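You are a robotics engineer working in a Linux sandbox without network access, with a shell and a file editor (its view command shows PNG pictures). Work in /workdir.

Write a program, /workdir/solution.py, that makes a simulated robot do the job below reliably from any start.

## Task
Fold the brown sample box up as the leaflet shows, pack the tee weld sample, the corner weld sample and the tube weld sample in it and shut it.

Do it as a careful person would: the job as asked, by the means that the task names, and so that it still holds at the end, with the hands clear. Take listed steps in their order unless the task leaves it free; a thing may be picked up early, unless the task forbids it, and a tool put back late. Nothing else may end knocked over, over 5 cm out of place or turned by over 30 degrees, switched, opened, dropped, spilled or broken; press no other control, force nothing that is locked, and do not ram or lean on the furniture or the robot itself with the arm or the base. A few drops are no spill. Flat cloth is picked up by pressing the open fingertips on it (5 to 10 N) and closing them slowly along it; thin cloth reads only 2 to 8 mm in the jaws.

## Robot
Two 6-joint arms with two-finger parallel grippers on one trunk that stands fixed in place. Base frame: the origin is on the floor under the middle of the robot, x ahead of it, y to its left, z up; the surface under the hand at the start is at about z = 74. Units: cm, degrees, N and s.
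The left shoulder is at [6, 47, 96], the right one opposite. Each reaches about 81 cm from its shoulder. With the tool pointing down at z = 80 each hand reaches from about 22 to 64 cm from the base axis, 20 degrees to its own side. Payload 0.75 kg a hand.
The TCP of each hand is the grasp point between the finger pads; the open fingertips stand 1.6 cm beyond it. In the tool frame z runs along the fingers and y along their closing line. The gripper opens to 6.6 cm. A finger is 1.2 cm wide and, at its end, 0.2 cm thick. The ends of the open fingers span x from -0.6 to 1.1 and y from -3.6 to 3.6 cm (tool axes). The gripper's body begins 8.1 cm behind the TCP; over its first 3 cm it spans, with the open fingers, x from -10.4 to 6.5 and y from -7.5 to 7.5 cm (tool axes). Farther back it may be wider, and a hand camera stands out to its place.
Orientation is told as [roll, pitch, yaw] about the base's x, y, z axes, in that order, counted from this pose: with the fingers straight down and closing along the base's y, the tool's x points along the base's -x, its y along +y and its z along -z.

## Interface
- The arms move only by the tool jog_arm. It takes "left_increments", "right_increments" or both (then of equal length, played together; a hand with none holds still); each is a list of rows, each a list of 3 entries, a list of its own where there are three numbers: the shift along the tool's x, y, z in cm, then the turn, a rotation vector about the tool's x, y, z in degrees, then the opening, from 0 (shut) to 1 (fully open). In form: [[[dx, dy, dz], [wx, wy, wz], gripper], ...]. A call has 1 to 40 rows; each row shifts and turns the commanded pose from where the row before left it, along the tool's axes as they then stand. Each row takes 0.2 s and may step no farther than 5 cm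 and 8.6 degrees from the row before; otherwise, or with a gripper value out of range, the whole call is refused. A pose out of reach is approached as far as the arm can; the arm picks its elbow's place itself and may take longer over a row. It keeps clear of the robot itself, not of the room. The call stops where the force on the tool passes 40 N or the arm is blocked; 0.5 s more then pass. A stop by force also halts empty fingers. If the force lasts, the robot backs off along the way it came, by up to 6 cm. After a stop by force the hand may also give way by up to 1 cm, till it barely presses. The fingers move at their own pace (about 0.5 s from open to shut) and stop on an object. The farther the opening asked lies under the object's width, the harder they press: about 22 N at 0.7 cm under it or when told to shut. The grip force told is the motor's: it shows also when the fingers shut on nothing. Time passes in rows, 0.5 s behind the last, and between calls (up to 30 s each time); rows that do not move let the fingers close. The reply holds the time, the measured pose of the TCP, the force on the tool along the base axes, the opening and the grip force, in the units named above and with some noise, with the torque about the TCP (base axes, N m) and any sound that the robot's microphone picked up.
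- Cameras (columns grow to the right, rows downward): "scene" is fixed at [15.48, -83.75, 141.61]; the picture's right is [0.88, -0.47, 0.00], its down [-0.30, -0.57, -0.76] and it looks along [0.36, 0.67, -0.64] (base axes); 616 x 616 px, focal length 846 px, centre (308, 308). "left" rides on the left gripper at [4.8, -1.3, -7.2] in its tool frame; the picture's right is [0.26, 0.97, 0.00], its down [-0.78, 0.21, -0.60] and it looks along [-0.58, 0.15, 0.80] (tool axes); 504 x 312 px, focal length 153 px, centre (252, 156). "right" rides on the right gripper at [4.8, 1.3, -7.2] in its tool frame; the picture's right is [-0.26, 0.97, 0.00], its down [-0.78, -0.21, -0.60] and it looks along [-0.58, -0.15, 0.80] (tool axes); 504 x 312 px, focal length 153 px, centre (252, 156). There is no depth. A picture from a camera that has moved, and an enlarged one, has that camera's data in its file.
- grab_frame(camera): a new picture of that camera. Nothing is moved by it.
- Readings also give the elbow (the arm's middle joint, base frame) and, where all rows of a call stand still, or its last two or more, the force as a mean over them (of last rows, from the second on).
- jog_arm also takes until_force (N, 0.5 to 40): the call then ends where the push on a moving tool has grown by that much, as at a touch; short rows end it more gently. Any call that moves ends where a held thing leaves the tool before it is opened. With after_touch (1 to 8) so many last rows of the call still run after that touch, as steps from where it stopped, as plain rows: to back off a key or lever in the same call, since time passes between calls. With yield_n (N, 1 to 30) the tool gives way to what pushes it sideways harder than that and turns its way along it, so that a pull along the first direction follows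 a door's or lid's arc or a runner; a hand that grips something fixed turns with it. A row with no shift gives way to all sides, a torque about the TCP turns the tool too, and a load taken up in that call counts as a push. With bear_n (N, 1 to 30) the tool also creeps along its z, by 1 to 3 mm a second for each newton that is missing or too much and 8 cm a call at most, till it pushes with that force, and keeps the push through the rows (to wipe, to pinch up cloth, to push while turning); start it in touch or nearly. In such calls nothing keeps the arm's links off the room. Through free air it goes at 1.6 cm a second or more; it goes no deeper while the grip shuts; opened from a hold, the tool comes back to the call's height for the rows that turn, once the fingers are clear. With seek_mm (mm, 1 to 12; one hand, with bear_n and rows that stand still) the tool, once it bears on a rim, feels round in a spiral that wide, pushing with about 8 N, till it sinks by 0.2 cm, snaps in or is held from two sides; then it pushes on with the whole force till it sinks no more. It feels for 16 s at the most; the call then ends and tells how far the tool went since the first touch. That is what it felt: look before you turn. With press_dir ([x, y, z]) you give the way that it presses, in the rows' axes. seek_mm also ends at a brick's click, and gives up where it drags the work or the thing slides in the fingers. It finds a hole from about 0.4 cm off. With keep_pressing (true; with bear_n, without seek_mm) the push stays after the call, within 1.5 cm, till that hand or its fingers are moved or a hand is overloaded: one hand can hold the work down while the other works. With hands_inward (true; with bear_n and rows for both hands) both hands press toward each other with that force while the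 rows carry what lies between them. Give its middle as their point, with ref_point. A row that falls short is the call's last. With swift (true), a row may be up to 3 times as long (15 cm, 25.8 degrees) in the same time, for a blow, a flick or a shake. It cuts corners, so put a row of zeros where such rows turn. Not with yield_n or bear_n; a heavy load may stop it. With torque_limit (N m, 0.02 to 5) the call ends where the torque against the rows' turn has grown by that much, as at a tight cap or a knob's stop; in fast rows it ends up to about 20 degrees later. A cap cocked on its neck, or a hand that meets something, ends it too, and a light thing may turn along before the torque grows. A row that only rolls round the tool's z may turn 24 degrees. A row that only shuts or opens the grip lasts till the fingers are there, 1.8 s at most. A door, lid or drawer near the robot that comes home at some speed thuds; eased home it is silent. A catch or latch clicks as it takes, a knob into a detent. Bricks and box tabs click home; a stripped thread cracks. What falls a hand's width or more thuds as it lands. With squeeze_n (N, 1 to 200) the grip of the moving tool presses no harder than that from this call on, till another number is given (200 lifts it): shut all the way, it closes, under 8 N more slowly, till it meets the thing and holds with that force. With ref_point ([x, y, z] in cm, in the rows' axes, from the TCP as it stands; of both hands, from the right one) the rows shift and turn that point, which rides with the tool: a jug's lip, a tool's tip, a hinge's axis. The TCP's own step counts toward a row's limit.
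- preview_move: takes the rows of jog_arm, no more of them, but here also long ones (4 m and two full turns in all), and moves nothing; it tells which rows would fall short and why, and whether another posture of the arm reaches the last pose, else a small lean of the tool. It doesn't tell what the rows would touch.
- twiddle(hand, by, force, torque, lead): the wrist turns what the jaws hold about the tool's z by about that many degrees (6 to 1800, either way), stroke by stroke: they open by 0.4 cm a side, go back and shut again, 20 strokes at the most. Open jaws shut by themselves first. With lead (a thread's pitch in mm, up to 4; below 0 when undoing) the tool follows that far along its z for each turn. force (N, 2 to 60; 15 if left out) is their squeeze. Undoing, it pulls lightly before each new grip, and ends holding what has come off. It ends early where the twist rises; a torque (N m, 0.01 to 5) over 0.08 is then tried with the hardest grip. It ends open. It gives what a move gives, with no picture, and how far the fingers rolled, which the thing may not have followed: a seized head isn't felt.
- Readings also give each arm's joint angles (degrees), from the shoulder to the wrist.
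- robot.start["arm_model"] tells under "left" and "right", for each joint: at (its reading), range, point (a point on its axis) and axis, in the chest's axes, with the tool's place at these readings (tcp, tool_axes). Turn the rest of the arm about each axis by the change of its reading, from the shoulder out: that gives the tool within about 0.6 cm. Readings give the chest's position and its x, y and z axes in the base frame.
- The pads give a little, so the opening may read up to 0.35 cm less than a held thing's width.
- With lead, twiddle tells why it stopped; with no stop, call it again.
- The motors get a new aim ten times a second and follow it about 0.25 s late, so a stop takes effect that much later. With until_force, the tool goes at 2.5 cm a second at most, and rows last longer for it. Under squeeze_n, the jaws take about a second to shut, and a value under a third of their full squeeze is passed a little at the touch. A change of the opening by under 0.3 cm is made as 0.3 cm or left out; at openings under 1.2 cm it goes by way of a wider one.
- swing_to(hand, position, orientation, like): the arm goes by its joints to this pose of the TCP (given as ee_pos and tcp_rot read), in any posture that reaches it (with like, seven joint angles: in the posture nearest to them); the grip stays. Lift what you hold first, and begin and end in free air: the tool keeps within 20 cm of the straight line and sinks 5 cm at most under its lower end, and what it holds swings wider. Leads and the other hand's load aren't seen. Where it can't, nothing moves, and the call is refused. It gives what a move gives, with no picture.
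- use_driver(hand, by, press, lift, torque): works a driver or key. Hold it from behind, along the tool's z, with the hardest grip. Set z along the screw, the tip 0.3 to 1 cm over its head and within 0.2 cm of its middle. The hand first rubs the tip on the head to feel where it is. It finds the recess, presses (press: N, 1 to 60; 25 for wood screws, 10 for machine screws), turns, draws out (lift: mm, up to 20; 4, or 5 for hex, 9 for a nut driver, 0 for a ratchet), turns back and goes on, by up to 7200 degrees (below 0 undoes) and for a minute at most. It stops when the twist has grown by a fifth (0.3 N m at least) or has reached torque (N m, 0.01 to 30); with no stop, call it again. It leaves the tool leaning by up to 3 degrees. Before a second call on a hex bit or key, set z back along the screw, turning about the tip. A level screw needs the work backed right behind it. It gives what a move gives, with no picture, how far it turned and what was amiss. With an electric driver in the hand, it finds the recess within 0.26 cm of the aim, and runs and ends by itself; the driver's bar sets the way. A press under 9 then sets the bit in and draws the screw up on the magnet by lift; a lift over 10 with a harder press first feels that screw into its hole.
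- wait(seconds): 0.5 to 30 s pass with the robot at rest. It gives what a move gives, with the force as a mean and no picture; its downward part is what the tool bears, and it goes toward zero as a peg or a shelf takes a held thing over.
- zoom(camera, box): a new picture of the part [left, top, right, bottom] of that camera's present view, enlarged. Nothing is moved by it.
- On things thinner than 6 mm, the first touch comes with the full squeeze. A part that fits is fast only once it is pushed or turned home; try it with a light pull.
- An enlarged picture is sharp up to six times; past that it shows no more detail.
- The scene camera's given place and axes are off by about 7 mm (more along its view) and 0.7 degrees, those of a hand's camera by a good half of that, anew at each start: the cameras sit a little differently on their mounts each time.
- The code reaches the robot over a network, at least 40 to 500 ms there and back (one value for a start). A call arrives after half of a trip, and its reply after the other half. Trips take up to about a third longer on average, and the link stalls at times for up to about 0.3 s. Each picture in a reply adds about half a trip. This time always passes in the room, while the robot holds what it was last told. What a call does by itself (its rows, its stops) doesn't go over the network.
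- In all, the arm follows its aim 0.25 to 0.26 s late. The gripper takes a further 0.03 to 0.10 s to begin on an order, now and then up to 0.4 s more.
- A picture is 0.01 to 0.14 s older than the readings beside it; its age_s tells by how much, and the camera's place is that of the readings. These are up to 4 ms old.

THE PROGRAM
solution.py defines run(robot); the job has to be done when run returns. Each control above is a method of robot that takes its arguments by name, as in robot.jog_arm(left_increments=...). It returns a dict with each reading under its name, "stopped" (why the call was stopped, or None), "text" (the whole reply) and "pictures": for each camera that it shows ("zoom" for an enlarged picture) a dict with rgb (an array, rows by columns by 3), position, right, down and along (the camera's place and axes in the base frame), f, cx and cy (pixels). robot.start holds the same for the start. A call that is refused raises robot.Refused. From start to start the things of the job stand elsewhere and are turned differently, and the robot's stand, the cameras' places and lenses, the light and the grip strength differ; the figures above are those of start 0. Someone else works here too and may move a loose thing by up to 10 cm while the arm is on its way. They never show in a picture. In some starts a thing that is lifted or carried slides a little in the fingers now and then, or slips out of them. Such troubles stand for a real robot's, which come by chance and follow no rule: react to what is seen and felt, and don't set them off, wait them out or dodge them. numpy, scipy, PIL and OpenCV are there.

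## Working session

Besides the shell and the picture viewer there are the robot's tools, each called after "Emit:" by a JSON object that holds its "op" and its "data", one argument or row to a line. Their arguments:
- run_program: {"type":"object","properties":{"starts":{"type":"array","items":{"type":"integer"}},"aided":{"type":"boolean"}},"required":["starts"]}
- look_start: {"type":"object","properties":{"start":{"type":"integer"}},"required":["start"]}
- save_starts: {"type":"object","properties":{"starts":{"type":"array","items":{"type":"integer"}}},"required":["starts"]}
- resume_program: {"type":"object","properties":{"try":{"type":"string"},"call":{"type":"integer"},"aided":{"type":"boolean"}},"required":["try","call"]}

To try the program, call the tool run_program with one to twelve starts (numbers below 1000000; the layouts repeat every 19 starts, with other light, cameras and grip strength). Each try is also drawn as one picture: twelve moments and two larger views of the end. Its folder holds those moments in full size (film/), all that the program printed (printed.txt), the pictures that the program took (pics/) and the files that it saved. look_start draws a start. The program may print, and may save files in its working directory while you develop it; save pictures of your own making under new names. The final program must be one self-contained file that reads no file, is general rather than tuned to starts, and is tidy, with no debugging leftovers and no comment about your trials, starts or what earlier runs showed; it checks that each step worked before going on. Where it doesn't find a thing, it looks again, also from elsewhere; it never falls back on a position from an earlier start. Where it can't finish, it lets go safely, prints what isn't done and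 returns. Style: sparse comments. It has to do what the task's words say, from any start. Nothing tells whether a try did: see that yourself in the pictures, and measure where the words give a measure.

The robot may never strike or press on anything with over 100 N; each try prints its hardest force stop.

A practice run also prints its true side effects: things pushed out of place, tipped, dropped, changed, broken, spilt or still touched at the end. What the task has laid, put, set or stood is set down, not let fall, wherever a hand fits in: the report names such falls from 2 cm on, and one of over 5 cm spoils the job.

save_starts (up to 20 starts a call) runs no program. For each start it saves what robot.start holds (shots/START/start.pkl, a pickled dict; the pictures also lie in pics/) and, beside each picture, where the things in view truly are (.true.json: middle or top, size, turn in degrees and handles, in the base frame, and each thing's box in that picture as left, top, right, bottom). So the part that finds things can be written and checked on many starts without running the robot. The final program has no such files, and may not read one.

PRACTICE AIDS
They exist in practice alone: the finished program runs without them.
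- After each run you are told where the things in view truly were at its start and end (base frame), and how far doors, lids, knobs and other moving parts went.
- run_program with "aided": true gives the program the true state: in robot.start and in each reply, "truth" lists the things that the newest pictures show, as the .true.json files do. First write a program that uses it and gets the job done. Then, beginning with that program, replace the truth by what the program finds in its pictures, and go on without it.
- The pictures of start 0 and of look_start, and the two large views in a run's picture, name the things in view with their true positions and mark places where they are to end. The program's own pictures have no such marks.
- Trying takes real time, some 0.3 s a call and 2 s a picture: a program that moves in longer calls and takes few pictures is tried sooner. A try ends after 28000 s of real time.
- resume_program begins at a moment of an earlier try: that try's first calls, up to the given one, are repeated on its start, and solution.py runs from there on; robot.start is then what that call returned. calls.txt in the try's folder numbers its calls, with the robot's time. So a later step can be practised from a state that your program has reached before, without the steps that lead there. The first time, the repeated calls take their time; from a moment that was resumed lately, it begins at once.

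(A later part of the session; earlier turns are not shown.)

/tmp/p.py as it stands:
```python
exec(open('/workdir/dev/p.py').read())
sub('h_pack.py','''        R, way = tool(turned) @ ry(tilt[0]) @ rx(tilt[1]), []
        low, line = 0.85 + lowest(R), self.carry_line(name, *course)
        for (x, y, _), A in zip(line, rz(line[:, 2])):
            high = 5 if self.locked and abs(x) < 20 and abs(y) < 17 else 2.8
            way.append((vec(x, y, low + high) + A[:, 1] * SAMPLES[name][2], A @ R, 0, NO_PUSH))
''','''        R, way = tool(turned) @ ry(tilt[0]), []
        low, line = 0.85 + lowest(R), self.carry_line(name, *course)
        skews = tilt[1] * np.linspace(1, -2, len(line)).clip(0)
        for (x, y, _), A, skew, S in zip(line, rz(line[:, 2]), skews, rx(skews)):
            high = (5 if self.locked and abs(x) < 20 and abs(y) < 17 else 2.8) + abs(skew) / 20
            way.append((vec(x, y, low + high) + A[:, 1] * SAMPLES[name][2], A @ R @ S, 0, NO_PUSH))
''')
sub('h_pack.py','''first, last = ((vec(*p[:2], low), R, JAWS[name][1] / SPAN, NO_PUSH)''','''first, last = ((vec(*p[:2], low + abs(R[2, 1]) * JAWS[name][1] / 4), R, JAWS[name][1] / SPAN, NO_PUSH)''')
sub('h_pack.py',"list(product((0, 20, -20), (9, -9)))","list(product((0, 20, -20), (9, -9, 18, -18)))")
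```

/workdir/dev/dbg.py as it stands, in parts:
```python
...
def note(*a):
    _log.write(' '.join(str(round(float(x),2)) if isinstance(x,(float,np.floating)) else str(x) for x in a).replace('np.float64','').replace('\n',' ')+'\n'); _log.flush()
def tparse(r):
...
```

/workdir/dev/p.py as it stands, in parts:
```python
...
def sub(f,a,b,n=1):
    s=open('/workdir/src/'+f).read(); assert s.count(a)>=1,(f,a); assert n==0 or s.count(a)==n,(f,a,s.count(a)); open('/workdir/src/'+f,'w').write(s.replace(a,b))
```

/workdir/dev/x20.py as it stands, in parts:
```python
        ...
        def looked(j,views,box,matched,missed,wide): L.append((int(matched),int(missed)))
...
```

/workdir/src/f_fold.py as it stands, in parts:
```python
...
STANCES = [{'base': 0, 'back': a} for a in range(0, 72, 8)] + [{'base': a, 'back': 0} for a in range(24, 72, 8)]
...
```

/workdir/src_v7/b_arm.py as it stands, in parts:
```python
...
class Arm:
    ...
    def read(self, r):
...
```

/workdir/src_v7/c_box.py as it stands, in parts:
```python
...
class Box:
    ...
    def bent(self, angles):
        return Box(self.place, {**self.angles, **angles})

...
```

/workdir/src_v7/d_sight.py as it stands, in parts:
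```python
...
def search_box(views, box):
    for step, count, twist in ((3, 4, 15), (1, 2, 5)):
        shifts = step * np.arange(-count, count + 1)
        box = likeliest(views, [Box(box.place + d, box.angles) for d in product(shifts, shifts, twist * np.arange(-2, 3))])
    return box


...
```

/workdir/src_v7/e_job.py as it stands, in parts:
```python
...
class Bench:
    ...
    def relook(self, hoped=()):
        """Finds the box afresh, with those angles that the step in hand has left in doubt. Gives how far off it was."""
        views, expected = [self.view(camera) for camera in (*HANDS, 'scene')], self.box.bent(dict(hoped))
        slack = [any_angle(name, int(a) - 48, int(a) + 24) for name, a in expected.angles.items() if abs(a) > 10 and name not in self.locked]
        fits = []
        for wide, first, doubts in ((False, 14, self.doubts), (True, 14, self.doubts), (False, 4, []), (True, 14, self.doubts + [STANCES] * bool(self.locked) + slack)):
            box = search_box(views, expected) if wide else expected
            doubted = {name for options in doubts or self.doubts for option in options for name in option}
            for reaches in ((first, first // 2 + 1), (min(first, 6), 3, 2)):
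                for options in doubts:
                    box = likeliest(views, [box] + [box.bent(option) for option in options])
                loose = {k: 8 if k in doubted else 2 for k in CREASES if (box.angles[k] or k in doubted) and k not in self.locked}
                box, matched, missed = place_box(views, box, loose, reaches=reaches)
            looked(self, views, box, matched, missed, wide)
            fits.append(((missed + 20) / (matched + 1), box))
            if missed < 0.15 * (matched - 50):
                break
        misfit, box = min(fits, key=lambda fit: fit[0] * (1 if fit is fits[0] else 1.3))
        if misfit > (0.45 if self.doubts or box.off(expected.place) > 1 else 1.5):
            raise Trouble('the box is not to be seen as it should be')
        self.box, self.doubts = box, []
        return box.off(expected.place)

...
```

```bash
cd /workdir && sed -E 's/ (lfe|rfe|lbe|rbe)=[0-9/-]+//g; s/np.float64//g' runs/108_start210/log.txt | grep -v '  look' | cut -c1-170
```

```text
share ((3.0), 'right', (270, 30, -45), (90, 30, -45))
share ((0.9520688364500565), 'right', (Plane((2.0), 1, 10),), ((-2, 4), 40, 30, 45))
  snap #270 t=511 up [-0.04 -0.1   0.31] ls=95/92 rs=97/92 fw=48/91 wt=86/42 iw=0/48 [ 38.8  -0.9 -49.8] err[ 0.1 -0.6 -1.8]
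  snap #272 t=514 over [0.4  0.12 0.25] 0.0 ls=95/92 rs=97/92 fw=48/91 wt=86/48 iw=0/50 [ 39.1  -0.6 -49.8] err[-0.1 -0.6 -3.8]
  STOP 273 stopped in row 6 (right hand): the held thing left the tool; the commanded pose is now the measured one
  snap #275 t=519 half [ 0.31  0.13 -0.04] -0.0 ls=95/92 rs=97/92 fw=48/89 wt=86/72 iw=0/77 [ 39.2  -0.4 -49.8] err[-0.2 -0.6 -4.8]
  STOP 276 stopped in row 4 (right hand): the held thing left the tool; the commanded pose is now the measured one
  snap #278 t=523 down [0.23 0.15 0.53] -0.1 ls=95/92 rs=97/92 fw=48/91 wt=86/79 iw=0/83 [ 39.4  -0.3 -49.8] err[-0.1 -0.6 -4.8]
  snap #280 t=524 down [0.18 0.18 0.28] -0.03 ls=95/92 rs=97/92 fw=48/91 wt=86/79 iw=0/83 [ 39.4  -0.3 -49.8] err[-0.1 -0.6 -4.8]
  snap #282 t=525 down [0.16 0.2  0.16] 0.01 ls=95/92 rs=97/92 fw=48/91 wt=86/79 iw=0/83 [ 39.4  -0.3 -49.8] err[-0.1 -0.6 -4.8]
  snap #284 t=528 closed 0.88 [0.22 0.12 0.31] ls=95/92 rs=97/92 fw=48/90 wt=86/69 iw=0/111 bw=0/2 [ 39.4  -0.2 -49.8] err[-0.2 -0.6 -4.8] TILT 1
  SOUND heard: click, click
```

```bash
cd /workdir && sed -n '/^def agreement/,/^def blank_guesses/p' src/d_sight.py | head -90
```

```text
(no output)
```

```bash
cd /workdir && grep -n "def \|^class" src/d_sight.py; sed -n '/def agreement/,/^def /p;/^def likeliest/,/^$/p;/^def search_box/,/^$/p' src/d_sight.py | head -70
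```

```text
8:def balanced(rgb):
18:def sample(image, uv, order=1):
22:class View:
25:    def __init__(self, picture, arm=None):
46:    def pose(self, mount, offset=None):
53:    def project(self, points, pose=None):
58:    def rays(self, uv):
61:    def shows(self, uv, margin=0):
64:    def agreement(self, frames):
76:    def outline(self, frames):
99:    def edges(self, uv, n, reach):
112:def align(views, model, spread, reaches):
125:        def misses(x):
151:def place_camera(view, box, shift=2., twist=4., reaches=(40, 25, 15, 8, 4, 2, 2)):
156:def place_box(views, box, loose=(), shift=1., reaches=(16, 8, 4, 2, 2)):
160:    def model(x):
167:def likeliest(views, boxes):
175:def search_box(views, box):
185:def from_above(view, image, height=0.):
189:def table_sides(views):
205:def blank_guesses(views):
219:def find_leaflet(views):
244:def sample_parts(name):
251:def sample_pattern(eye, name, yaw):
263:def fit_sample(views, name, spot):
276:def find_samples(views, box, allowed, known):
301:def finger_edges(views):
326:def calibrate(arms, sightings, boxes):
334:    def misses(x):
    def agreement(self, frames):
        """How many more pixels show card than table where the panels would be."""
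        mask = np.zeros(self.kind.shape, np.uint8)
        for name, (R, t) in frames.items():
            points = PANELS[name].corners @ R.T + t
            if ((points - self.eye) @ self.axes[:, 2]).min() < 1:
                points = np.r_[points, PANELS[name].rim @ R.T + t]
                points = points[(points - self.eye) @ self.axes[:, 2] > 1]
            if len(points):
                cv2.fillConvexPoly(mask, cv2.convexHull(self.project(points).astype(np.int32)), 1)
        return self.kind[mask > 0].sum()

    def outline(self, frames):
        """Rim points that should stand out against the table: panel index, flat point, pixel, outward normal and pixels per cm."""
        index, flat, here, beside, out, seen = [], [], [], [], [], []
        for i, (name, (R, t)) in enumerate(frames.items()):
            rim, normals = PANELS[name].rim, PANELS[name].rim_normals
            along = np.cross(UP, normals)
            away = np.cross(along, rim - (self.eye - t) @ R)
            away *= np.sign((away * normals).sum(1))[:, None]
            points = rim + np.outer(np.sign(away[:, 2]), UP * HALF_CARD)
            index += [i] * len(rim)
            flat.append(points)
            seen.append(points @ R.T + t - self.eye)
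            for store, p in ((here, points), (beside, points + 0.01 * along), (out, points + 1e-3 * away)):
                store.append(self.project(p @ R.T + t))
        index, flat, uv = np.array(index), np.concatenate(flat), np.concatenate(here)
        n = (np.concatenate(beside) - uv)[:, ::-1] * [1, -1]
        n *= (np.sign((n * (np.concatenate(out) - uv)).sum(1)) / (np.linalg.norm(n, axis=1) + 1e-9))[:, None]
        seen = np.concatenate(seen)
        keep = self.shows(uv, 4) & (seen[:, 2] < -0.15 * length(seen))
        for step in (0.5, 3.5):
            keep[keep] = np.isinf(card_depth(frames, self.eye, self.rays(uv[keep] + step * n[keep])))
        return index[keep], flat[keep], uv[keep], n[keep], self.f / (seen[keep] @ self.axes[:, 2])

    def edges(self, uv, n, reach):
        """The nearest step from card to table along each normal: how far off, and whether there is one."""
        s = np.arange(-reach - 3, reach + 3.1, 0.5)
        line = uv[:, None] + n[:, None] * s[:, None]
        kind, tone = sample(self.kind, line, 0), sample(self.tone, line)
        drop = np.maximum(tone[:, 5:-7] - tone[:, 7:-5], 0) * (kind[:, 1:-11] > 0) * (kind[:, 11:-1] < 0)
        s = s[6:-6]
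        nearest = s[np.where(drop > 4, np.abs(s), np.inf).argmin(1)]
        drop = drop * (np.abs(s - nearest[:, None]) < 3.1)
        weight = np.maximum(drop - 0.6 * drop.max(1, initial=0)[:, None], 0)
        return weight @ s / (weight.sum(1) + 1e-9), drop.max(1, initial=0) > 4


def align(views, model, spread, reaches):
def likeliest(views, boxes):
    """The box that covers the card best; the first one unless another is clearly better."""
    weights = [min(length(boxes[0].spots() - view.eye).min() / 18, 1)**2 for view in views]
    scores = np.array([[view.agreement(frames) for view in views] for frames in map(Box.frames, boxes)]) @ weights
    changes = [sum(abs(a - boxes[0].angles[k]) for k, a in box.angles.items()) for box in boxes]
    return boxes[np.argmax(scores - 2 * np.array(changes))]

def search_box(views, box):
    for step, count, twist in ((3, 4, 15), (1, 2, 5)):
        shifts = step * np.arange(-count, count + 1)
        box = likeliest(views, [Box(box.place + d, box.angles) for d in product(shifts, shifts, twist * np.arange(-2, 3))])
    return box
```

```bash
cd /workdir && cat > /tmp/p1.py <<'EOF'
exec(open('/workdir/dev/p.py').read())
sub('e_job.py','''        fits = []
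        for wide, first, doubts in ((False, 14, self.doubts), (True, 14, self.doubts), (False, 4, []), (True, 14, self.doubts + [STANCES] * bool(self.locked) + slack)):
            box = search_box(views, expected) if wide else expected
''','''        anything, fits = self.doubts + [STANCES] * bool(self.locked) + slack, []
        passes = [(None, 14, self.doubts), ({}, 14, self.doubts), (None, 4, []), ({}, 14, anything)]
        if expected.angles['lid'] > 20:
            passes.append(({'base': 0, 'back': 44, 'lid': 40}, 14, anything))
        for sought, first, doubts in passes:
            box = expected if sought is None else search_box(views, expected.bent(sought))
''')
sub('e_job.py','looked(self, views, box, matched, missed, wide)','looked(self, views, box, matched, missed, sought is not None)')
EOF
python3 /tmp/p1.py && dev/mk.sh "" "" && timeout 550 python3 dev/x6.py "[1]" 2>&1 | tail -5
```

```text
1 23s 71:[13 15 12  5  4] 237:[ 1 12  5  1  1] 354:[ 1  5  6 -1  3] 390:[ 3 10 26  1 11] 508:[2 9 6 1 0] 593:[ 4 11 17  7  6] 643:[ 2  8 10  3  5]
```

Emit:
{"op": "run_program", "data": {
  "starts": [200,204,205,212,213,214,215,216,217,218,219,220],
  "aided": true
}}

```text
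start 200: the program ran to its end; ended at 1006 s after 511 calls; force stops 0; side effects: none; picture: runs/109_start200/film.png
truly, at the start (base frame, cm): brown sample box middle [40.6, 12.9, 74.1], turned -64.0 degrees; tee weld sample middle [35.9, 34.5, 75.0], turned 124.0 degrees; brown sample box inside top [40.7, 13.0, 74.3], turned -64.0 degrees; corner weld sample middle [24.6, 31.6, 75.0], turned -96.0 degrees; tube weld sample middle [52.8, -5.5, 75.0], turned -95.0 degrees; brown sample box right front ear middle [38.4, -0.5, 74.1], turned to -0.0 degrees (shut 90.0, open 0.0); brown sample box inner wall middle [29.6, 7.6, 74.1], turned to 0.0 degrees (shut 90.0, open 0.0); brown sample box wall top middle [31.6, 8.6, 74.1], turned to -0.0 degrees (shut 90.0, open 0.0); brown sample box front wall middle [33.7, 9.6, 74.1], turned to -0.0 degrees (shut 90.0, open 0.0); brown sample box right side middle [45.4, 2.9, 74.1], turned to 0.0 degrees (shut 90.0, open 0.0); brown sample box left side middle [35.7, 22.9, 74.1], turned to 0.0 degrees (shut 90.0, open 0.0); brown sample box left back ear middle [42.5, 26.2, 74.1], turned to 0.0 degrees (shut 90.0, open 0.0); brown sample box right back ear middle [52.2, 6.2, 74.1], turned to 0.0 degrees (shut 90.0, open 0.0); brown sample box left front ear middle [28.8, 19.5, 74.1], turned to -0.0 degrees (shut 90.0, open 0.0); brown sample box left lid wing middle [49.7, 28.5, 74.1], turned to 0.0 degrees (shut 90.0, open 0.0); brown sample box back wall middle [47.4, 16.2, 74.1], turned to -0.0 degrees (shut 90.0, open 0.0)
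truly, at the end (base frame, cm): brown sample box middle [35.8, -0.2, 74.1], turned -38.0 degrees; brown sample box inside top [35.9, -0.1, 74.3], turned -38.0 degrees; brown sample box left lid wing middle [29.4, 5.4, 76.3], turned to 98.4 degrees (shut 90.0, open 0.0); brown sample box left side middle [28.6, 5.4, 76.1], turned to 91.1 degrees (shut 90.0, open 0.0); brown sample box wall top middle [32.5, -4.4, 78.1], turned to 81.5 degrees (shut 90.0, open 0.0); brown sample box front wall middle [32.3, -4.7, 76.1], turned to 89.3 degrees (shut 90.0, open 0.0); brown sample box inner wall middle [32.8, -4.1, 76.2], turned to 97.3 degrees (shut 90.0, open 0.0); brown sample box lid flap middle [33.1, -3.8, 75.9], turned to 83.0 degrees (shut 90.0, open 0.0); brown sample box back wall middle [39.3, 4.4, 76.1], turned to 87.2 degrees (shut 90.0, open 0.0); brown sample box right side middle [43.0, -5.8, 76.1], turned to 91.3 degrees (shut 90.0, open 0.0); brown sample box right lid wing middle [42.9, -5.0, 76.3], turned to 96.0 degrees (shut 90.0, open 0.0); brown sample box lid middle [36.2, 0.3, 77.7], turned to 96.4 degrees (shut 90.0, open 0.0); brown sample box left front ear middle [27.2, -0.4, 76.0], turned to 89.5 degrees (shut 90.0, open 0.0); sample box leaflet middle [62.1, 42.7, 87.3], turned -39.0 degrees
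truly, parts that move: brown sample box right front ear turns from 90 (shut) to 0 (open) degrees: -0 at the start, -70.7 to 163.5 on the way, 89.5 at the end; brown sample box inner wall turns from 90 (shut) to 0 (open) degrees: 0 at the start, 0 to 109.1 on the way, 97.3 at the end; brown sample box wall top turns from 90 (shut) to 0 (open) degrees: -0 at the start, -0 to 97.5 on the way, 81.5 at the end; brown sample box front wall turns from 90 (shut) to 0 (open) degrees: -0 at the start, -0 to 91.5 on the way, 89.3 at the end; brown sample box right side turns from 90 (shut) to 0 (open) degrees: 0 at the start, -0.3 to 158.3 on the way, 91.3 at the end; brown sample box left side turns from 90 (shut) to 0 (open) degrees: 0 at the start, 0 to 158.8 on the way, 91.1 at the end; brown sample box left back ear turns from 90 (shut) to 0 (open) degrees: 0 at the start, -72.3 to 172 on the way, 91.8 at the end; brown sample box right back ear turns from 90 (shut) to 0 (open) degrees: 0 at the start, -70.6 to 172 on the way, 100.5 at the end

start 204: the program ran to its end; ended at 815 s after 546 calls; force stops 1, the hardest at 40 N; side effects: none; picture: runs/109_start204/film.png
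truly, at the start (base frame, cm): brown sample box middle [39.4, -1.7, 74.1], turned 58.0 degrees; tee weld sample middle [52.8, 22.2, 75.0], turned 81.0 degrees; brown sample box inside top [39.3, -1.6, 74.3], turned 58.0 degrees; corner weld sample middle [34.3, 20.8, 75.0], turned 90.0 degrees; tube weld sample middle [44.7, -22.8, 75.0], turned 49.0 degrees; brown sample box right lid wing middle [32.0, 14.7, 74.1], turned to 0.0 degrees (shut 90.0, open 0.0); brown sample box right back ear middle [38.8, 11.7, 74.1], turned to 0.0 degrees (shut 90.0, open 0.0); brown sample box right side middle [45.3, 7.7, 74.1], turned to 0.0 degrees (shut 90.0, open 0.0); brown sample box left side middle [33.6, -11.2, 74.1], turned to 0.0 degrees (shut 90.0, open 0.0); brown sample box lid middle [26.9, 6.0, 74.1], turned to -0.0 degrees (shut 90.0, open 0.0); brown sample box back wall middle [32.9, 2.3, 74.1], turned to -0.0 degrees (shut 90.0, open 0.0); brown sample box left back ear middle [27.2, -7.2, 74.1], turned to 0.0 degrees (shut 90.0, open 0.0); brown sample box left front ear middle [40.2, -15.2, 74.1], turned to 0.0 degrees (shut 90.0, open 0.0); brown sample box lid flap middle [21.2, 9.5, 74.1], turned to -0.0 degrees (shut 90.0, open 0.0); brown sample box right front ear middle [51.8, 3.7, 74.1], turned to -0.0 degrees (shut 90.0, open 0.0); brown sample box front wall middle [45.9, -5.7, 74.1], turned to -0.0 degrees (shut 90.0, open 0.0)
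truly, at the end (base frame, cm): brown sample box middle [34.5, -3.5, 74.1], turned -35.0 degrees; brown sample box inside top [34.6, -3.4, 74.3], turned -35.0 degrees; brown sample box wall top middle [31.4, -7.9, 78.1], turned to 80.0 degrees (shut 90.0, open 0.0); brown sample box front wall middle [31.2, -8.2, 76.1], turned to 89.3 degrees (shut 90.0, open 0.0); brown sample box inner wall middle [31.7, -7.6, 76.3], turned to 98.7 degrees (shut 90.0, open 0.0); brown sample box right side middle [42.0, -8.8, 76.1], turned to 90.1 degrees (shut 90.0, open 0.0); brown sample box right lid wing middle [41.8, -8.0, 76.3], turned to 96.6 degrees (shut 90.0, open 0.0); brown sample box lid middle [34.9, -2.9, 77.7], turned to 96.4 degrees (shut 90.0, open 0.0); brown sample box left side middle [27.1, 1.8, 76.1], turned to 90.5 degrees (shut 90.0, open 0.0); brown sample box back wall middle [37.8, 1.2, 76.1], turned to 87.2 degrees (shut 90.0, open 0.0); brown sample box right back ear middle [43.2, -3.2, 76.1], turned to 91.0 degrees (shut 90.0, open 0.0)
truly, parts that move: brown sample box right lid wing turns from 90 (shut) to 0 (open) degrees: 0 at the start, 0 to 170.6 on the way, 96.6 at the end; brown sample box right back ear turns from 90 (shut) to 0 (open) degrees: 0 at the start, -73.2 to 172 on the way, 91 at the end; brown sample box right side turns from 90 (shut) to 0 (open) degrees: 0 at the start, 0 to 159.1 on the way, 90.1 at the end; brown sample box left side turns from 90 (shut) to 0 (open) degrees: 0 at the start, 0 to 153.6 on the way, 90.5 at the end; brown sample box lid turns from 90 (shut) to 0 (open) degrees: -0 at the start, -3.3 to 96.4 on the way, 96.4 at the end; brown sample box back wall turns from 90 (shut) to 0 (open) degrees: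 -0 at the start, -1.1 to 91 on the way, 87.2 at the end; brown sample box left back ear turns from 90 (shut) to 0 (open) degrees: 0 at the start, -58.2 to 172 on the way, 97.7 at the end; brown sample box left front ear turns from 90 (shut) to 0 (open) degrees: 0 at the start, -58.2 to 166.3 on the way, 89.5 at the end

start 205: the program ran to its end; ended at 854 s after 542 calls; force stops 0; side effects: none; picture: runs/109_start205/film.png
truly, at the start (base frame, cm): brown sample box middle [40.6, -12.4, 74.1], turned -102.0 degrees; tee weld sample middle [41.3, 22.4, 75.0], turned 65.0 degrees; brown sample box inside top [40.7, -12.5, 74.3], turned -102.0 degrees; corner weld sample middle [41.3, 11.2, 75.0], turned -83.0 degrees; tube weld sample middle [30.3, -27.7, 75.0], turned 121.0 degrees; brown sample box right back ear middle [45.6, -24.8, 74.1], turned to 0.0 degrees (shut 90.0, open 0.0); brown sample box left front ear middle [35.3, 0.0, 74.1], turned to -0.0 degrees (shut 90.0, open 0.0); brown sample box right side middle [38.2, -23.3, 74.1], turned to 0.0 degrees (shut 90.0, open 0.0); brown sample box right lid wing middle [53.1, -25.4, 74.1], turned to 0.0 degrees (shut 90.0, open 0.0); brown sample box left side middle [42.9, -1.6, 74.1], turned to 0.0 degrees (shut 90.0, open 0.0); brown sample box right front ear middle [30.7, -21.7, 74.1], turned to -0.0 degrees (shut 90.0, open 0.0); brown sample box back wall middle [48.0, -14.0, 74.1], turned to -0.0 degrees (shut 90.0, open 0.0); brown sample box lid middle [55.0, -15.5, 74.1], turned to -0.0 degrees (shut 90.0, open 0.0); brown sample box inner wall middle [28.7, -9.9, 74.1], turned to 0.0 degrees (shut 90.0, open 0.0); brown sample box wall top middle [30.9, -10.4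, 74.1], turned to -0.0 degrees (shut 90.0, open 0.0); brown sample box front wall middle [33.1, -10.8, 74.1], turned to -0.0 degrees (shut 90.0, open 0.0)
truly, at the end (base frame, cm): brown sample box middle [35.4, -2.4, 74.1], turned -36.0 degrees; brown sample box inside top [35.5, -2.3, 74.3], turned -36.0 degrees; brown sample box wall top middle [32.3, -6.7, 78.1], turned to 80.3 degrees (shut 90.0, open 0.0); brown sample box front wall middle [32.1, -7.0, 76.1], turned to 89.3 degrees (shut 90.0, open 0.0); brown sample box inner wall middle [32.5, -6.4, 76.3], turned to 98.5 degrees (shut 90.0, open 0.0); brown sample box lid flap middle [32.7, -6.0, 76.1], turned to 84.3 degrees (shut 90.0, open 0.0); brown sample box left back ear middle [33.0, 6.0, 76.0], turned to 89.9 degrees (shut 90.0, open 0.0); brown sample box right side middle [42.8, -7.8, 76.1], turned to 89.8 degrees (shut 90.0, open 0.0); brown sample box left lid wing middle [28.9, 3.1, 76.4], turned to 97.4 degrees (shut 90.0, open 0.0); brown sample box left side middle [28.1, 3.0, 76.1], turned to 91.1 degrees (shut 90.0, open 0.0); brown sample box lid middle [35.8, -1.8, 77.8], turned to 95.1 degrees (shut 90.0, open 0.0); brown sample box back wall middle [38.8, 2.2, 76.1], turned to 87.1 degrees (shut 90.0, open 0.0)
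truly, parts that move: brown sample box right back ear turns from 90 (shut) to 0 (open) degrees: 0 at the start, -56.5 to 172 on the way, 101.8 at the end; brown sample box left front ear turns from 90 (shut) to 0 (open) degrees: -0 at the start, -63.6 to 163.6 on the way, 89.5 at the end; brown sample box right side turns from 90 (shut) to 0 (open) degrees: 0 at the start, -0.1 to 154.4 on the way, 89.8 at the end; brown sample box right lid wing turns from 90 (shut) to 0 (open) degrees: 0 at the start, 0 to 170.2 on the way, 97.4 at the end; brown sample box left side turns from 90 (shut) to 0 (open) degrees: 0 at the start, -0.1 to 155.9 on the way, 91.1 at the end; brown sample box right front ear turns from 90 (shut) to 0 (open) degrees: -0 at the start, -56.6 to 164.5 on the way, 89.5 at the end; brown sample box back wall turns from 90 (shut) to 0 (open) degrees: -0 at the start, -1.2 to 91.2 on the way, 87.1 at the end; brown sample box lid turns from 90 (shut) to 0 (open) degrees: -0 at the start, -3.4 to 95.1 on the way, 95.1 at the end

start 212: the program ran to its end; ended at 883 s after 595 calls; force stops 0; side effects: none; picture: runs/109_start212/film.png
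truly, at the start (base frame, cm): brown sample box middle [37.2, 5.8, 74.1], turned -56.0 degrees; tee weld sample middle [22.3, 22.8, 75.0], turned -1.0 degrees; brown sample box inside top [37.3, 5.9, 74.3], turned -56.0 degrees; corner weld sample middle [28.0, 33.6, 75.0], turned 73.0 degrees; tube weld sample middle [55.1, -1.7, 75.0], turned -70.0 degrees; brown sample box front wall middle [30.9, 1.6, 74.1], turned to -0.0 degrees (shut 90.0, open 0.0); brown sample box wall top middle [29.0, 0.3, 74.1], turned to -0.0 degrees (shut 90.0, open 0.0); brown sample box inner wall middle [27.1, -1.0, 74.1], turned to 0.0 degrees (shut 90.0, open 0.0); brown sample box right front ear middle [37.0, -7.7, 74.1], turned to -0.0 degrees (shut 90.0, open 0.0); brown sample box right side middle [43.4, -3.4, 74.1], turned to 0.0 degrees (shut 90.0, open 0.0); brown sample box back wall middle [43.5, 10.1, 74.1], turned to -0.0 degrees (shut 90.0, open 0.0); brown sample box left front ear middle [24.5, 10.7, 74.1], turned to -0.0 degrees (shut 90.0, open 0.0); brown sample box right back ear middle [49.6, 0.9, 74.1], turned to 0.0 degrees (shut 90.0, open 0.0); brown sample box left side middle [30.9, 15.0, 74.1], turned to 0.0 degrees (shut 90.0, open 0.0); brown sample box left back ear middle [37.2, 19.2, 74.1], turned to 0.0 degrees (shut 90.0, open 0.0); brown sample box lid middle [49.4, 14.1, 74.1], turned to -0.0 degrees (shut 90.0, open 0.0)
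truly, at the end (base frame, cm): brown sample box middle [35.5, -3.7, 74.1], turned -31.0 degrees; brown sample box inside top [35.6, -3.5, 74.3], turned -31.0 degrees; corner weld sample middle [28.0, 33.6, 75.0], turned 73.0 degrees; brown sample box wall top middle [32.8, -8.3, 78.1], turned to 79.0 degrees (shut 90.0, open 0.0); brown sample box front wall middle [32.6, -8.5, 76.1], turned to 89.4 degrees (shut 90.0, open 0.0); brown sample box inner wall middle [33.0, -7.9, 76.3], turned to 99.8 degrees (shut 90.0, open 0.0); brown sample box lid flap middle [33.2, -7.5, 75.9], turned to 83.1 degrees (shut 90.0, open 0.0); brown sample box left back ear middle [32.4, 4.4, 76.0], turned to 90.1 degrees (shut 90.0, open 0.0); brown sample box right side middle [43.4, -8.4, 76.1], turned to 90.3 degrees (shut 90.0, open 0.0); brown sample box right lid wing middle [43.1, -7.6, 76.3], turned to 97.9 degrees (shut 90.0, open 0.0); brown sample box left lid wing middle [28.5, 1.2, 76.3], turned to 96.5 degrees (shut 90.0, open 0.0); brown sample box lid middle [35.9, -3.1, 77.7], turned to 96.3 degrees (shut 90.0, open 0.0); brown sample box left side middle [27.8, 1.0, 76.1], turned to 91.8 degrees (shut 90.0, open 0.0); brown sample box back wall middle [38.5, 1.3, 76.1], turned to 87.1 degrees (shut 90.0, open 0.0); sample box leaflet middle [68.7, 26.6, 87.3], turned -48.0 degrees
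truly, parts that move: brown sample box front wall turns from 90 (shut) to 0 (open) degrees: -0 at the start, -0.2 to 91.5 on the way, 89.4 at the end; brown sample box wall top turns from 90 (shut) to 0 (open) degrees: -0 at the start, -0 to 98.4 on the way, 79 at the end; brown sample box inner wall turns from 90 (shut) to 0 (open) degrees: 0 at the start, 0 to 109.8 on the way, 99.8 at the end; brown sample box right front ear turns from 90 (shut) to 0 (open) degrees: -0 at the start, -72.4 to 166.9 on the way, 89.5 at the end; brown sample box right side turns from 90 (shut) to 0 (open) degrees: 0 at the start, -0.1 to 159 on the way, 90.3 at the end; brown sample box back wall turns from 90 (shut) to 0 (open) degrees: -0 at the start, -0.2 to 91.1 on the way, 87.1 at the end; brown sample box left front ear turns from 90 (shut) to 0 (open) degrees: -0 at the start, -67 to 161.7 on the way, 89.5 at the end; brown sample box right back ear turns from 90 (shut) to 0 (open) degrees: 0 at the start, -72.4 to 172 on the way, 100.2 at the end

start 213: the program ran to its end; ended at 973 s after 521 calls; force stops 0; side effects: none; picture: runs/109_start213/film.png
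truly, at the start (base frame, cm): brown sample box middle [45.5, 8.6, 74.1], turned 157.0 degrees; tee weld sample middle [31.3, 31.0, 75.0], turned 63.0 degrees; brown sample box inside top [45.4, 8.4, 74.3], turned 157.0 degrees; corner weld sample middle [28.4, 18.1, 75.0], turned 101.0 degrees; tube weld sample middle [48.2, -16.7, 75.0], turned -86.0 degrees; brown sample box right lid wing middle [30.3, -1.2, 74.1], turned to 0.0 degrees (shut 90.0, open 0.0); brown sample box lid flap middle [37.1, -11.1, 74.1], turned to 0.0 degrees (shut 90.0, open 0.0); brown sample box right back ear middle [32.3, 6.0, 74.1], turned to 0.0 degrees (shut 90.0, open 0.0); brown sample box lid middle [39.7, -4.9, 74.1], turned to -0.0 degrees (shut 90.0, open 0.0); brown sample box right front ear middle [38.3, 20.1, 74.1], turned to -0.0 degrees (shut 90.0, open 0.0); brown sample box back wall middle [42.5, 1.6, 74.1], turned to -0.0 degrees (shut 90.0, open 0.0); sample box leaflet middle [58.8, 41.5, 87.3], turned -24.0 degrees; brown sample box right side middle [35.3, 13.0, 74.1], turned to 0.0 degrees (shut 90.0, open 0.0); brown sample box inner wall middle [50.3, 19.8, 74.1], turned to 0.0 degrees (shut 90.0, open 0.0); brown sample box wall top middle [49.4, 17.7, 74.1], turned to -0.0 degrees (shut 90.0, open 0.0); brown sample box front wall middle [48.5, 15.6, 74.1], turned to -0.0 degrees (shut 90.0, open 0.0)
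truly, at the end (base frame, cm): brown sample box middle [34.1, -1.1, 74.1], turned -32.0 degrees; brown sample box inside top [34.2, -1.0, 74.3], turned -32.0 degrees; brown sample box wall top middle [31.3, -5.6, 78.1], turned to 80.9 degrees (shut 90.0, open 0.0); brown sample box front wall middle [31.1, -5.9, 76.1], turned to 89.3 degrees (shut 90.0, open 0.0); brown sample box inner wall middle [31.5, -5.3, 76.2], turned to 97.9 degrees (shut 90.0, open 0.0); brown sample box left side middle [26.4, 3.8, 76.1], turned to 90.6 degrees (shut 90.0, open 0.0); brown sample box lid flap middle [31.7, -4.9, 75.9], turned to 83.2 degrees (shut 90.0, open 0.0); brown sample box back wall middle [37.2, 3.7, 76.1], turned to 87.1 degrees (shut 90.0, open 0.0); sample box leaflet middle [58.8, 41.5, 87.3], turned -24.0 degrees; brown sample box right side middle [41.8, -6.0, 76.1], turned to 90.8 degrees (shut 90.0, open 0.0); brown sample box right lid wing middle [41.6, -5.2, 76.4], turned to 98.5 degrees (shut 90.0, open 0.0); brown sample box lid middle [34.5, -0.5, 77.7], turned to 96.2 degrees (shut 90.0, open 0.0); brown sample box right back ear middle [42.8, -0.3, 76.0], turned to 89.4 degrees (shut 90.0, open 0.0)
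truly, parts that move: brown sample box right lid wing turns from 90 (shut) to 0 (open) degrees: 0 at the start, 0 to 172 on the way, 98.5 at the end; brown sample box lid flap turns from 90 (shut) to 0 (open) degrees: 0 at the start, 0 to 113.2 on the way, 83.2 at the end; brown sample box right back ear turns from 90 (shut) to 0 (open) degrees: 0 at the start, -74.6 to 172 on the way, 89.4 at the end; brown sample box lid turns from 90 (shut) to 0 (open) degrees: -0 at the start, -3.5 to 96.2 on the way, 96.2 at the end; brown sample box right front ear turns from 90 (shut) to 0 (open) degrees: -0 at the start, -74.6 to 165.9 on the way, 89.5 at the end; brown sample box back wall turns from 90 (shut) to 0 (open) degrees: -0 at the start, -0.5 to 90.9 on the way, 87.1 at the end; brown sample box right side turns from 90 (shut) to 0 (open) degrees: 0 at the start, -0.2 to 159.5 on the way, 90.8 at the end; brown sample box inner wall turns from 90 (shut) to 0 (open) degrees: 0 at the start, 0 to 110.1 on the way, 97.9 at the end

start 214: the program ran to its end; ended at 715 s after 474 calls; force stops 0; side effects: none; picture: runs/109_start214/film.png
truly, at the start (base frame, cm): brown sample box middle [47.7, 6.0, 74.1], turned -35.0 degrees; tee weld sample middle [26.8, 12.8, 75.0], turned -14.0 degrees; brown sample box inside top [47.8, 6.2, 74.3], turned -35.0 degrees; corner weld sample middle [32.5, 22.8, 75.0], turned 52.0 degrees; tube weld sample middle [54.0, -20.3, 75.0], turned -80.0 degrees; brown sample box inner wall middle [40.8, -4.0, 74.1], turned to 0.0 degrees (shut 90.0, open 0.0); brown sample box wall top middle [42.1, -2.1, 74.1], turned to -0.0 degrees (shut 90.0, open 0.0); brown sample box front wall middle [43.4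, -0.2, 74.1], turned to -0.0 degrees (shut 90.0, open 0.0); brown sample box left front ear middle [34.2, 6.0, 74.1], turned to -0.0 degrees (shut 90.0, open 0.0); brown sample box right front ear middle [52.4, -6.7, 74.1], turned to -0.0 degrees (shut 90.0, open 0.0); brown sample box left side middle [38.6, 12.4, 74.1], turned to 0.0 degrees (shut 90.0, open 0.0); brown sample box left back ear middle [42.9, 18.6, 74.1], turned to 0.0 degrees (shut 90.0, open 0.0); brown sample box right side middle [56.8, -0.3, 74.1], turned to 0.0 degrees (shut 90.0, open 0.0); brown sample box back wall middle [52.1, 12.3, 74.1], turned to -0.0 degrees (shut 90.0, open 0.0); brown sample box left lid wing middle [48.0, 24.1, 74.1], turned to 0.0 degrees (shut 90.0, open 0.0); brown sample box right back ear middle [61.1, 5.9, 74.1], turned to 0.0 degrees (shut 90.0, open 0.0)
truly, at the end (base frame, cm): brown sample box middle [35.6, -2.7, 74.1], turned -38.0 degrees; brown sample box inside top [35.7, -2.5, 74.3], turned -38.0 degrees; brown sample box right front ear middle [37.6, -11.0, 76.1], turned to 89.5 degrees (shut 90.0, open 0.0); brown sample box wall top middle [32.3, -6.9, 78.1], turned to 80.3 degrees (shut 90.0, open 0.0); brown sample box front wall middle [32.1, -7.1, 76.1], turned to 89.3 degrees (shut 90.0, open 0.0); brown sample box inner wall middle [32.5, -6.6, 76.3], turned to 98.5 degrees (shut 90.0, open 0.0); brown sample box right side middle [42.8, -8.3, 76.1], turned to 90.1 degrees (shut 90.0, open 0.0); brown sample box right lid wing middle [42.6, -7.5, 76.3], turned to 97.3 degrees (shut 90.0, open 0.0); brown sample box left lid wing middle [29.2, 3.1, 76.3], turned to 97.3 degrees (shut 90.0, open 0.0); brown sample box left side middle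 [28.5, 3.0, 76.1], turned to 91.7 degrees (shut 90.0, open 0.0); brown sample box lid middle [36.0, -2.1, 77.7], turned to 96.4 degrees (shut 90.0, open 0.0); brown sample box back wall middle [39.2, 1.9, 76.1], turned to 87.2 degrees (shut 90.0, open 0.0); brown sample box right back ear middle [44.3, -2.8, 76.1], turned to 90.4 degrees (shut 90.0, open 0.0); sample box leaflet middle [70.8, 33.1, 87.3], turned -47.0 degrees
truly, parts that move: brown sample box inner wall turns from 90 (shut) to 0 (open) degrees: 0 at the start, 0 to 109.6 on the way, 98.5 at the end; brown sample box wall top turns from 90 (shut) to 0 (open) degrees: -0 at the start, -0 to 98.2 on the way, 80.3 at the end; brown sample box front wall turns from 90 (shut) to 0 (open) degrees: -0 at the start, -0 to 91.6 on the way, 89.3 at the end; brown sample box left front ear turns from 90 (shut) to 0 (open) degrees: -0 at the start, -69.1 to 171.3 on the way, 89.5 at the end; brown sample box right front ear turns from 90 (shut) to 0 (open) degrees: -0 at the start, -67.5 to 164.2 on the way, 89.5 at the end; brown sample box left side turns from 90 (shut) to 0 (open) degrees: 0 at the start, 0 to 157.7 on the way, 91.7 at the end; brown sample box left back ear turns from 90 (shut) to 0 (open) degrees: 0 at the start, -69 to 172 on the way, 95.8 at the end; brown sample box right side turns from 90 (shut) to 0 (open) degrees: 0 at the start, 0 to 157.8 on the way, 90.1 at the end

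start 215: the program ran to its end; ended at 825 s after 499 calls; force stops 0; side effects: none; picture: runs/109_start215/film.png
truly, at the start (base frame, cm): brown sample box middle [38.4, 4.3, 74.1], turned -46.0 degrees; tee weld sample middle [28.0, 19.1, 75.0], turned 24.0 degrees; brown sample box inside top [38.5, 4.4, 74.3], turned -46.0 degrees; corner weld sample middle [24.0, 27.9, 75.0], turned 164.0 degrees; tube weld sample middle [53.9, -16.9, 75.0], turned 83.0 degrees; brown sample box front wall middle [32.9, -1.0, 74.1], turned to -0.0 degrees (shut 90.0, open 0.0); brown sample box wall top middle [31.3, -2.6, 74.1], turned to -0.0 degrees (shut 90.0, open 0.0); brown sample box inner wall middle [29.7, -4.2, 74.1], turned to 0.0 degrees (shut 90.0, open 0.0); brown sample box right front ear middle [40.5, -9.1, 74.1], turned to -0.0 degrees (shut 90.0, open 0.0); brown sample box right side middle [46.1, -3.8, 74.1], turned to 0.0 degrees (shut 90.0, open 0.0); brown sample box left lid wing middle [42.2, 21.9, 74.1], turned to 0.0 degrees (shut 90.0, open 0.0); brown sample box left front ear middle [25.1, 6.9, 74.1], turned to -0.0 degrees (shut 90.0, open 0.0); brown sample box back wall middle [43.9, 9.5, 74.1], turned to -0.0 degrees (shut 90.0, open 0.0); brown sample box left back ear middle [36.2, 17.5, 74.1], turned to 0.0 degrees (shut 90.0, open 0.0); brown sample box left side middle [30.7, 12.3, 74.1], turned to 0.0 degrees (shut 90.0, open 0.0); brown sample box right back ear middle [51.5, 1.5, 74.1], turned to 0.0 degrees (shut 90.0, open 0.0)
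truly, at the end (base frame, cm): brown sample box middle [34.5, -2.1, 74.1], turned -31.0 degrees; brown sample box inside top [34.6, -2.0, 74.3], turned -31.0 degrees; brown sample box wall top middle [31.7, -6.7, 78.1], turned to 80.6 degrees (shut 90.0, open 0.0); brown sample box front wall middle [31.6, -7.0, 76.1], turned to 89.3 degrees (shut 90.0, open 0.0); brown sample box inner wall middle [31.9, -6.4, 76.2], turned to 98.2 degrees (shut 90.0, open 0.0); brown sample box right side middle [42.3, -6.8, 76.1], turned to 90.1 degrees (shut 90.0, open 0.0); brown sample box left side middle [26.7, 2.5, 76.1], turned to 91.8 degrees (shut 90.0, open 0.0); brown sample box right lid wing middle [42.1, -6.0, 76.3], turned to 97.9 degrees (shut 90.0, open 0.0); brown sample box lid middle [34.9, -1.5, 77.7], turned to 96.6 degrees (shut 90.0, open 0.0); brown sample box back wall middle [37.5, 2.8, 76.1], turned to 87.1 degrees (shut 90.0, open 0.0)
truly, parts that move: brown sample box front wall turns from 90 (shut) to 0 (open) degrees: -0 at the start, -0.6 to 91.6 on the way, 89.3 at the end; brown sample box wall top turns from 90 (shut) to 0 (open) degrees: -0 at the start, -0 to 98.6 on the way, 80.6 at the end; brown sample box inner wall turns from 90 (shut) to 0 (open) degrees: 0 at the start, 0 to 110.2 on the way, 98.2 at the end; brown sample box right front ear turns from 90 (shut) to 0 (open) degrees: -0 at the start, -69.7 to 166.8 on the way, 89.5 at the end; brown sample box right side turns from 90 (shut) to 0 (open) degrees: 0 at the start, -0.1 to 158.2 on the way, 90.1 at the end; brown sample box left lid wing turns from 90 (shut) to 0 (open) degrees: 0 at the start, 0 to 171.4 on the way, 98.1 at the end; brown sample box left front ear turns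 from 90 (shut) to 0 (open) degrees: -0 at the start, -71.1 to 164.1 on the way, 89.5 at the end; brown sample box back wall turns from 90 (shut) to 0 (open) degrees: -0 at the start, -0.5 to 90.9 on the way, 87.1 at the end

start 216: the program ran to its end; ended at 1053 s after 562 calls; force stops 0; side effects: none; picture: runs/109_start216/film.png
truly, at the start (base frame, cm): brown sample box middle [38.4, -0.5, 74.1], turned -80.0 degrees; tee weld sample middle [34.2, 21.3, 75.0], turned 0.0 degrees; brown sample box inside top [38.6, -0.5, 74.3], turned -80.0 degrees; corner weld sample middle [62.2, 21.0, 75.0], turned -143.0 degrees; tube weld sample middle [40.5, -18.0, 75.0], turned -156.0 degrees; brown sample box left side middle [36.4, 10.4, 74.1], turned to 0.0 degrees (shut 90.0, open 0.0); brown sample box left front ear middle [28.8, 9.0, 74.1], turned to -0.0 degrees (shut 90.0, open 0.0); brown sample box left back ear middle [43.8, 11.8, 74.1], turned to 0.0 degrees (shut 90.0, open 0.0); brown sample box front wall middle [30.9, -1.9, 74.1], turned to -0.0 degrees (shut 90.0, open 0.0); brown sample box wall top middle [28.7, -2.3, 74.1], turned to -0.0 degrees (shut 90.0, open 0.0); brown sample box inner wall middle [26.5, -2.7, 74.1], turned to -0.0 degrees (shut 90.0, open 0.0); brown sample box right front ear middle [32.8, -12.8, 74.1], turned to -0.0 degrees (shut 90.0, open 0.0); brown sample box back wall middle [45.9, 0.9, 74.1], turned to -0.0 degrees (shut 90.0, open 0.0); brown sample box left lid wing middle [51.3, 12.2, 74.1], turned to 0.0 degrees (shut 90.0, open 0.0); brown sample box right side middle [40.5, -11.4, 74.1], turned to 0.0 degrees (shut 90.0, open 0.0); brown sample box lid middle [52.9, 2.2, 74.1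], turned to -0.0 degrees (shut 90.0, open 0.0)
truly, at the end (base frame, cm): brown sample box middle [33.6, -2.4, 74.1], turned -29.0 degrees; brown sample box inside top [33.6, -2.3, 74.3], turned -29.0 degrees; brown sample box wall top middle [30.9, -7.1, 78.1], turned to 80.2 degrees (shut 90.0, open 0.0); brown sample box front wall middle [30.8, -7.4, 76.1], turned to 89.3 degrees (shut 90.0, open 0.0); brown sample box inner wall middle [31.1, -6.8, 76.3], turned to 98.6 degrees (shut 90.0, open 0.0); brown sample box lid flap middle [31.4, -6.4, 75.9], turned to 82.8 degrees (shut 90.0, open 0.0); brown sample box left back ear middle [30.2, 5.6, 76.1], turned to 89.4 degrees (shut 90.0, open 0.0); brown sample box right side middle [41.5, -6.9, 76.1], turned to 91.8 degrees (shut 90.0, open 0.0); brown sample box lid middle [33.9, -1.8, 77.7], turned to 96.5 degrees (shut 90.0, open 0.0); brown sample box left lid wing middle [26.4, 2.2, 76.3], turned to 97.4 degrees (shut 90.0, open 0.0); brown sample box left side middle [25.6, 2.1, 76.1], turned to 90.7 degrees (shut 90.0, open 0.0); brown sample box back wall middle [36.4, 2.6, 76.1], turned to 87.1 degrees (shut 90.0, open 0.0)
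truly, parts that move: brown sample box left side turns from 90 (shut) to 0 (open) degrees: 0 at the start, 0 to 156.3 on the way, 90.7 at the end; brown sample box left front ear turns from 90 (shut) to 0 (open) degrees: -0 at the start, -67.2 to 165.5 on the way, 89.5 at the end; brown sample box left back ear turns from 90 (shut) to 0 (open) degrees: 0 at the start, -67.2 to 172 on the way, 89.4 at the end; brown sample box front wall turns from 90 (shut) to 0 (open) degrees: -0 at the start, -0.2 to 91.6 on the way, 89.3 at the end; brown sample box wall top turns from 90 (shut) to 0 (open) degrees: -0 at the start, -0 to 98.3 on the way, 80.2 at the end; brown sample box inner wall turns from 90 (shut) to 0 (open) degrees: -0 at the start, -0 to 110.4 on the way, 98.6 at the end; brown sample box right front ear turns from 90 (shut) to 0 (open) degrees: -0 at the start, -72 to 168.9 on the way, 89.5 at the end; brown sample box back wall turns from 90 (shut) to 0 (open) degrees: -0 at the start, -1.9 to 90.9 on the way, 87.1 at the end

start 217: the program ran to its end; ended at 750 s after 567 calls; force stops 7, the hardest at 40 N; side effects: none; picture: runs/109_start217/film.png
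truly, at the start (base frame, cm): brown sample box middle [36.2, -3.8, 74.1], turned -35.0 degrees; tee weld sample middle [39.6, 24.8, 75.0], turned -35.0 degrees; brown sample box inside top [36.3, -3.6, 74.3], turned -35.0 degrees; corner weld sample middle [23.7, 20.0, 75.0], turned 99.0 degrees; tube weld sample middle [62.7, -18.0, 75.0], turned 59.0 degrees; brown sample box front wall middle [31.7, -10.0, 74.1], turned to -0.0 degrees (shut 90.0, open 0.0); brown sample box wall top middle [30.4, -11.8, 74.1], turned to -0.0 degrees (shut 90.0, open 0.0); brown sample box inner wall middle [29.1, -13.7, 74.1], turned to -0.0 degrees (shut 90.0, open 0.0); brown sample box right front ear middle [40.7, -16.5, 74.1], turned to -0.0 degrees (shut 90.0, open 0.0); brown sample box right side middle [45.2, -10.2, 74.1], turned to 0.0 degrees (shut 90.0, open 0.0); brown sample box left lid wing middle [36.6, 14.3, 74.1], turned to 0.0 degrees (shut 90.0, open 0.0); brown sample box left front ear middle [22.6, -3.7, 74.1], turned to -0.0 degrees (shut 90.0, open 0.0); brown sample box back wall middle [40.6, 2.5, 74.1], turned to -0.0 degrees (shut 90.0, open 0.0); brown sample box left side middle [27.1, 2.7, 74.1], turned to 0.0 degrees (shut 90.0, open 0.0); brown sample box left back ear middle [31.5, 8.8, 74.1], turned to 0.0 degrees (shut 90.0, open 0.0); brown sample box right back ear middle [49.6, -4.0, 74.1], turned to 0.0 degrees (shut 90.0, open 0.0)
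truly, at the end (base frame, cm): brown sample box middle [42.6, 0.3, 74.1], turned -42.0 degrees; tee weld sample middle [35.3, 27.6, 75.0], turned -38.0 degrees; brown sample box inside top [42.7, 0.4, 74.3], turned -42.0 degrees; corner weld sample middle [23.7, 20.0, 75.0], turned 99.0 degrees; tube weld sample middle [62.7, -18.0, 75.0], turned 59.0 degrees; brown sample box left lid wing middle [45.2, 18.2, 74.2], turned to 0.9 degrees (shut 90.0, open 0.0); brown sample box inner wall middle [37.9, -4.9, 79.4], turned to 55.7 degrees (shut 90.0, open 0.0); brown sample box wall top middle [37.1, -5.7, 77.6], turned to 19.1 degrees (shut 90.0, open 0.0); brown sample box left back ear middle [40.3, 9.0, 76.6], turned to 101.0 degrees (shut 90.0, open 0.0); brown sample box left side middle [35.4, 6.8, 76.1], turned to 76.0 degrees (shut 90.0, open 0.0); brown sample box right front ear middle [43.9, -8.2, 76.0], turned to 88.0 degrees (shut 90.0, open 0.0); brown sample box front wall middle [38.0, -4.8, 75.7], turned to 53.6 degrees (shut 90.0, open 0.0); brown sample box left front ear middle [33.6, 1.2, 76.6], turned to 90.1 degrees (shut 90.0, open 0.0); brown sample box right side middle [49.3, -5.8, 76.1], turned to 91.3 degrees (shut 90.0, open 0.0); brown sample box lid middle [52.5, 11.2, 74.2], turned to -0.0 degrees (shut 90.0, open 0.0); brown sample box back wall middle [47.7, 5.9, 74.2], turned to 0.0 degrees (shut 90.0, open 0.0)
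truly, parts that move: brown sample box front wall turns from 90 (shut) to 0 (open) degrees: -0 at the start, -0.2 to 92.8 on the way, 53.6 at the end; brown sample box wall top turns from 90 (shut) to 0 (open) degrees: -0 at the start, -0.2 to 39.4 on the way, 19.1 at the end; brown sample box inner wall turns from 90 (shut) to 0 (open) degrees: -0 at the start, -0.1 to 104.2 on the way, 55.7 at the end; brown sample box right front ear turns from 90 (shut) to 0 (open) degrees: -0 at the start, -68.5 to 164.4 on the way, 88 at the end; brown sample box right side turns from 90 (shut) to 0 (open) degrees: 0 at the start, -0.1 to 157.3 on the way, 91.3 at the end; brown sample box left lid wing turns from 90 (shut) to 0 (open) degrees: 0 at the start, 0 to 1 on the way, 0.9 at the end; brown sample box left front ear turns from 90 (shut) to 0 (open) degrees: -0 at the start, -20.9 to 171.9 on the way, 90.1 at the end; brown sample box back wall turns from 90 (shut) to 0 (open) degrees: -0 at the start, -0.2 to 0.7 on the way, 0 at the end

start 218: the program ran to its end; ended at 1258 s after 656 calls; force stops 0; side effects: none; picture: runs/109_start218/film.png
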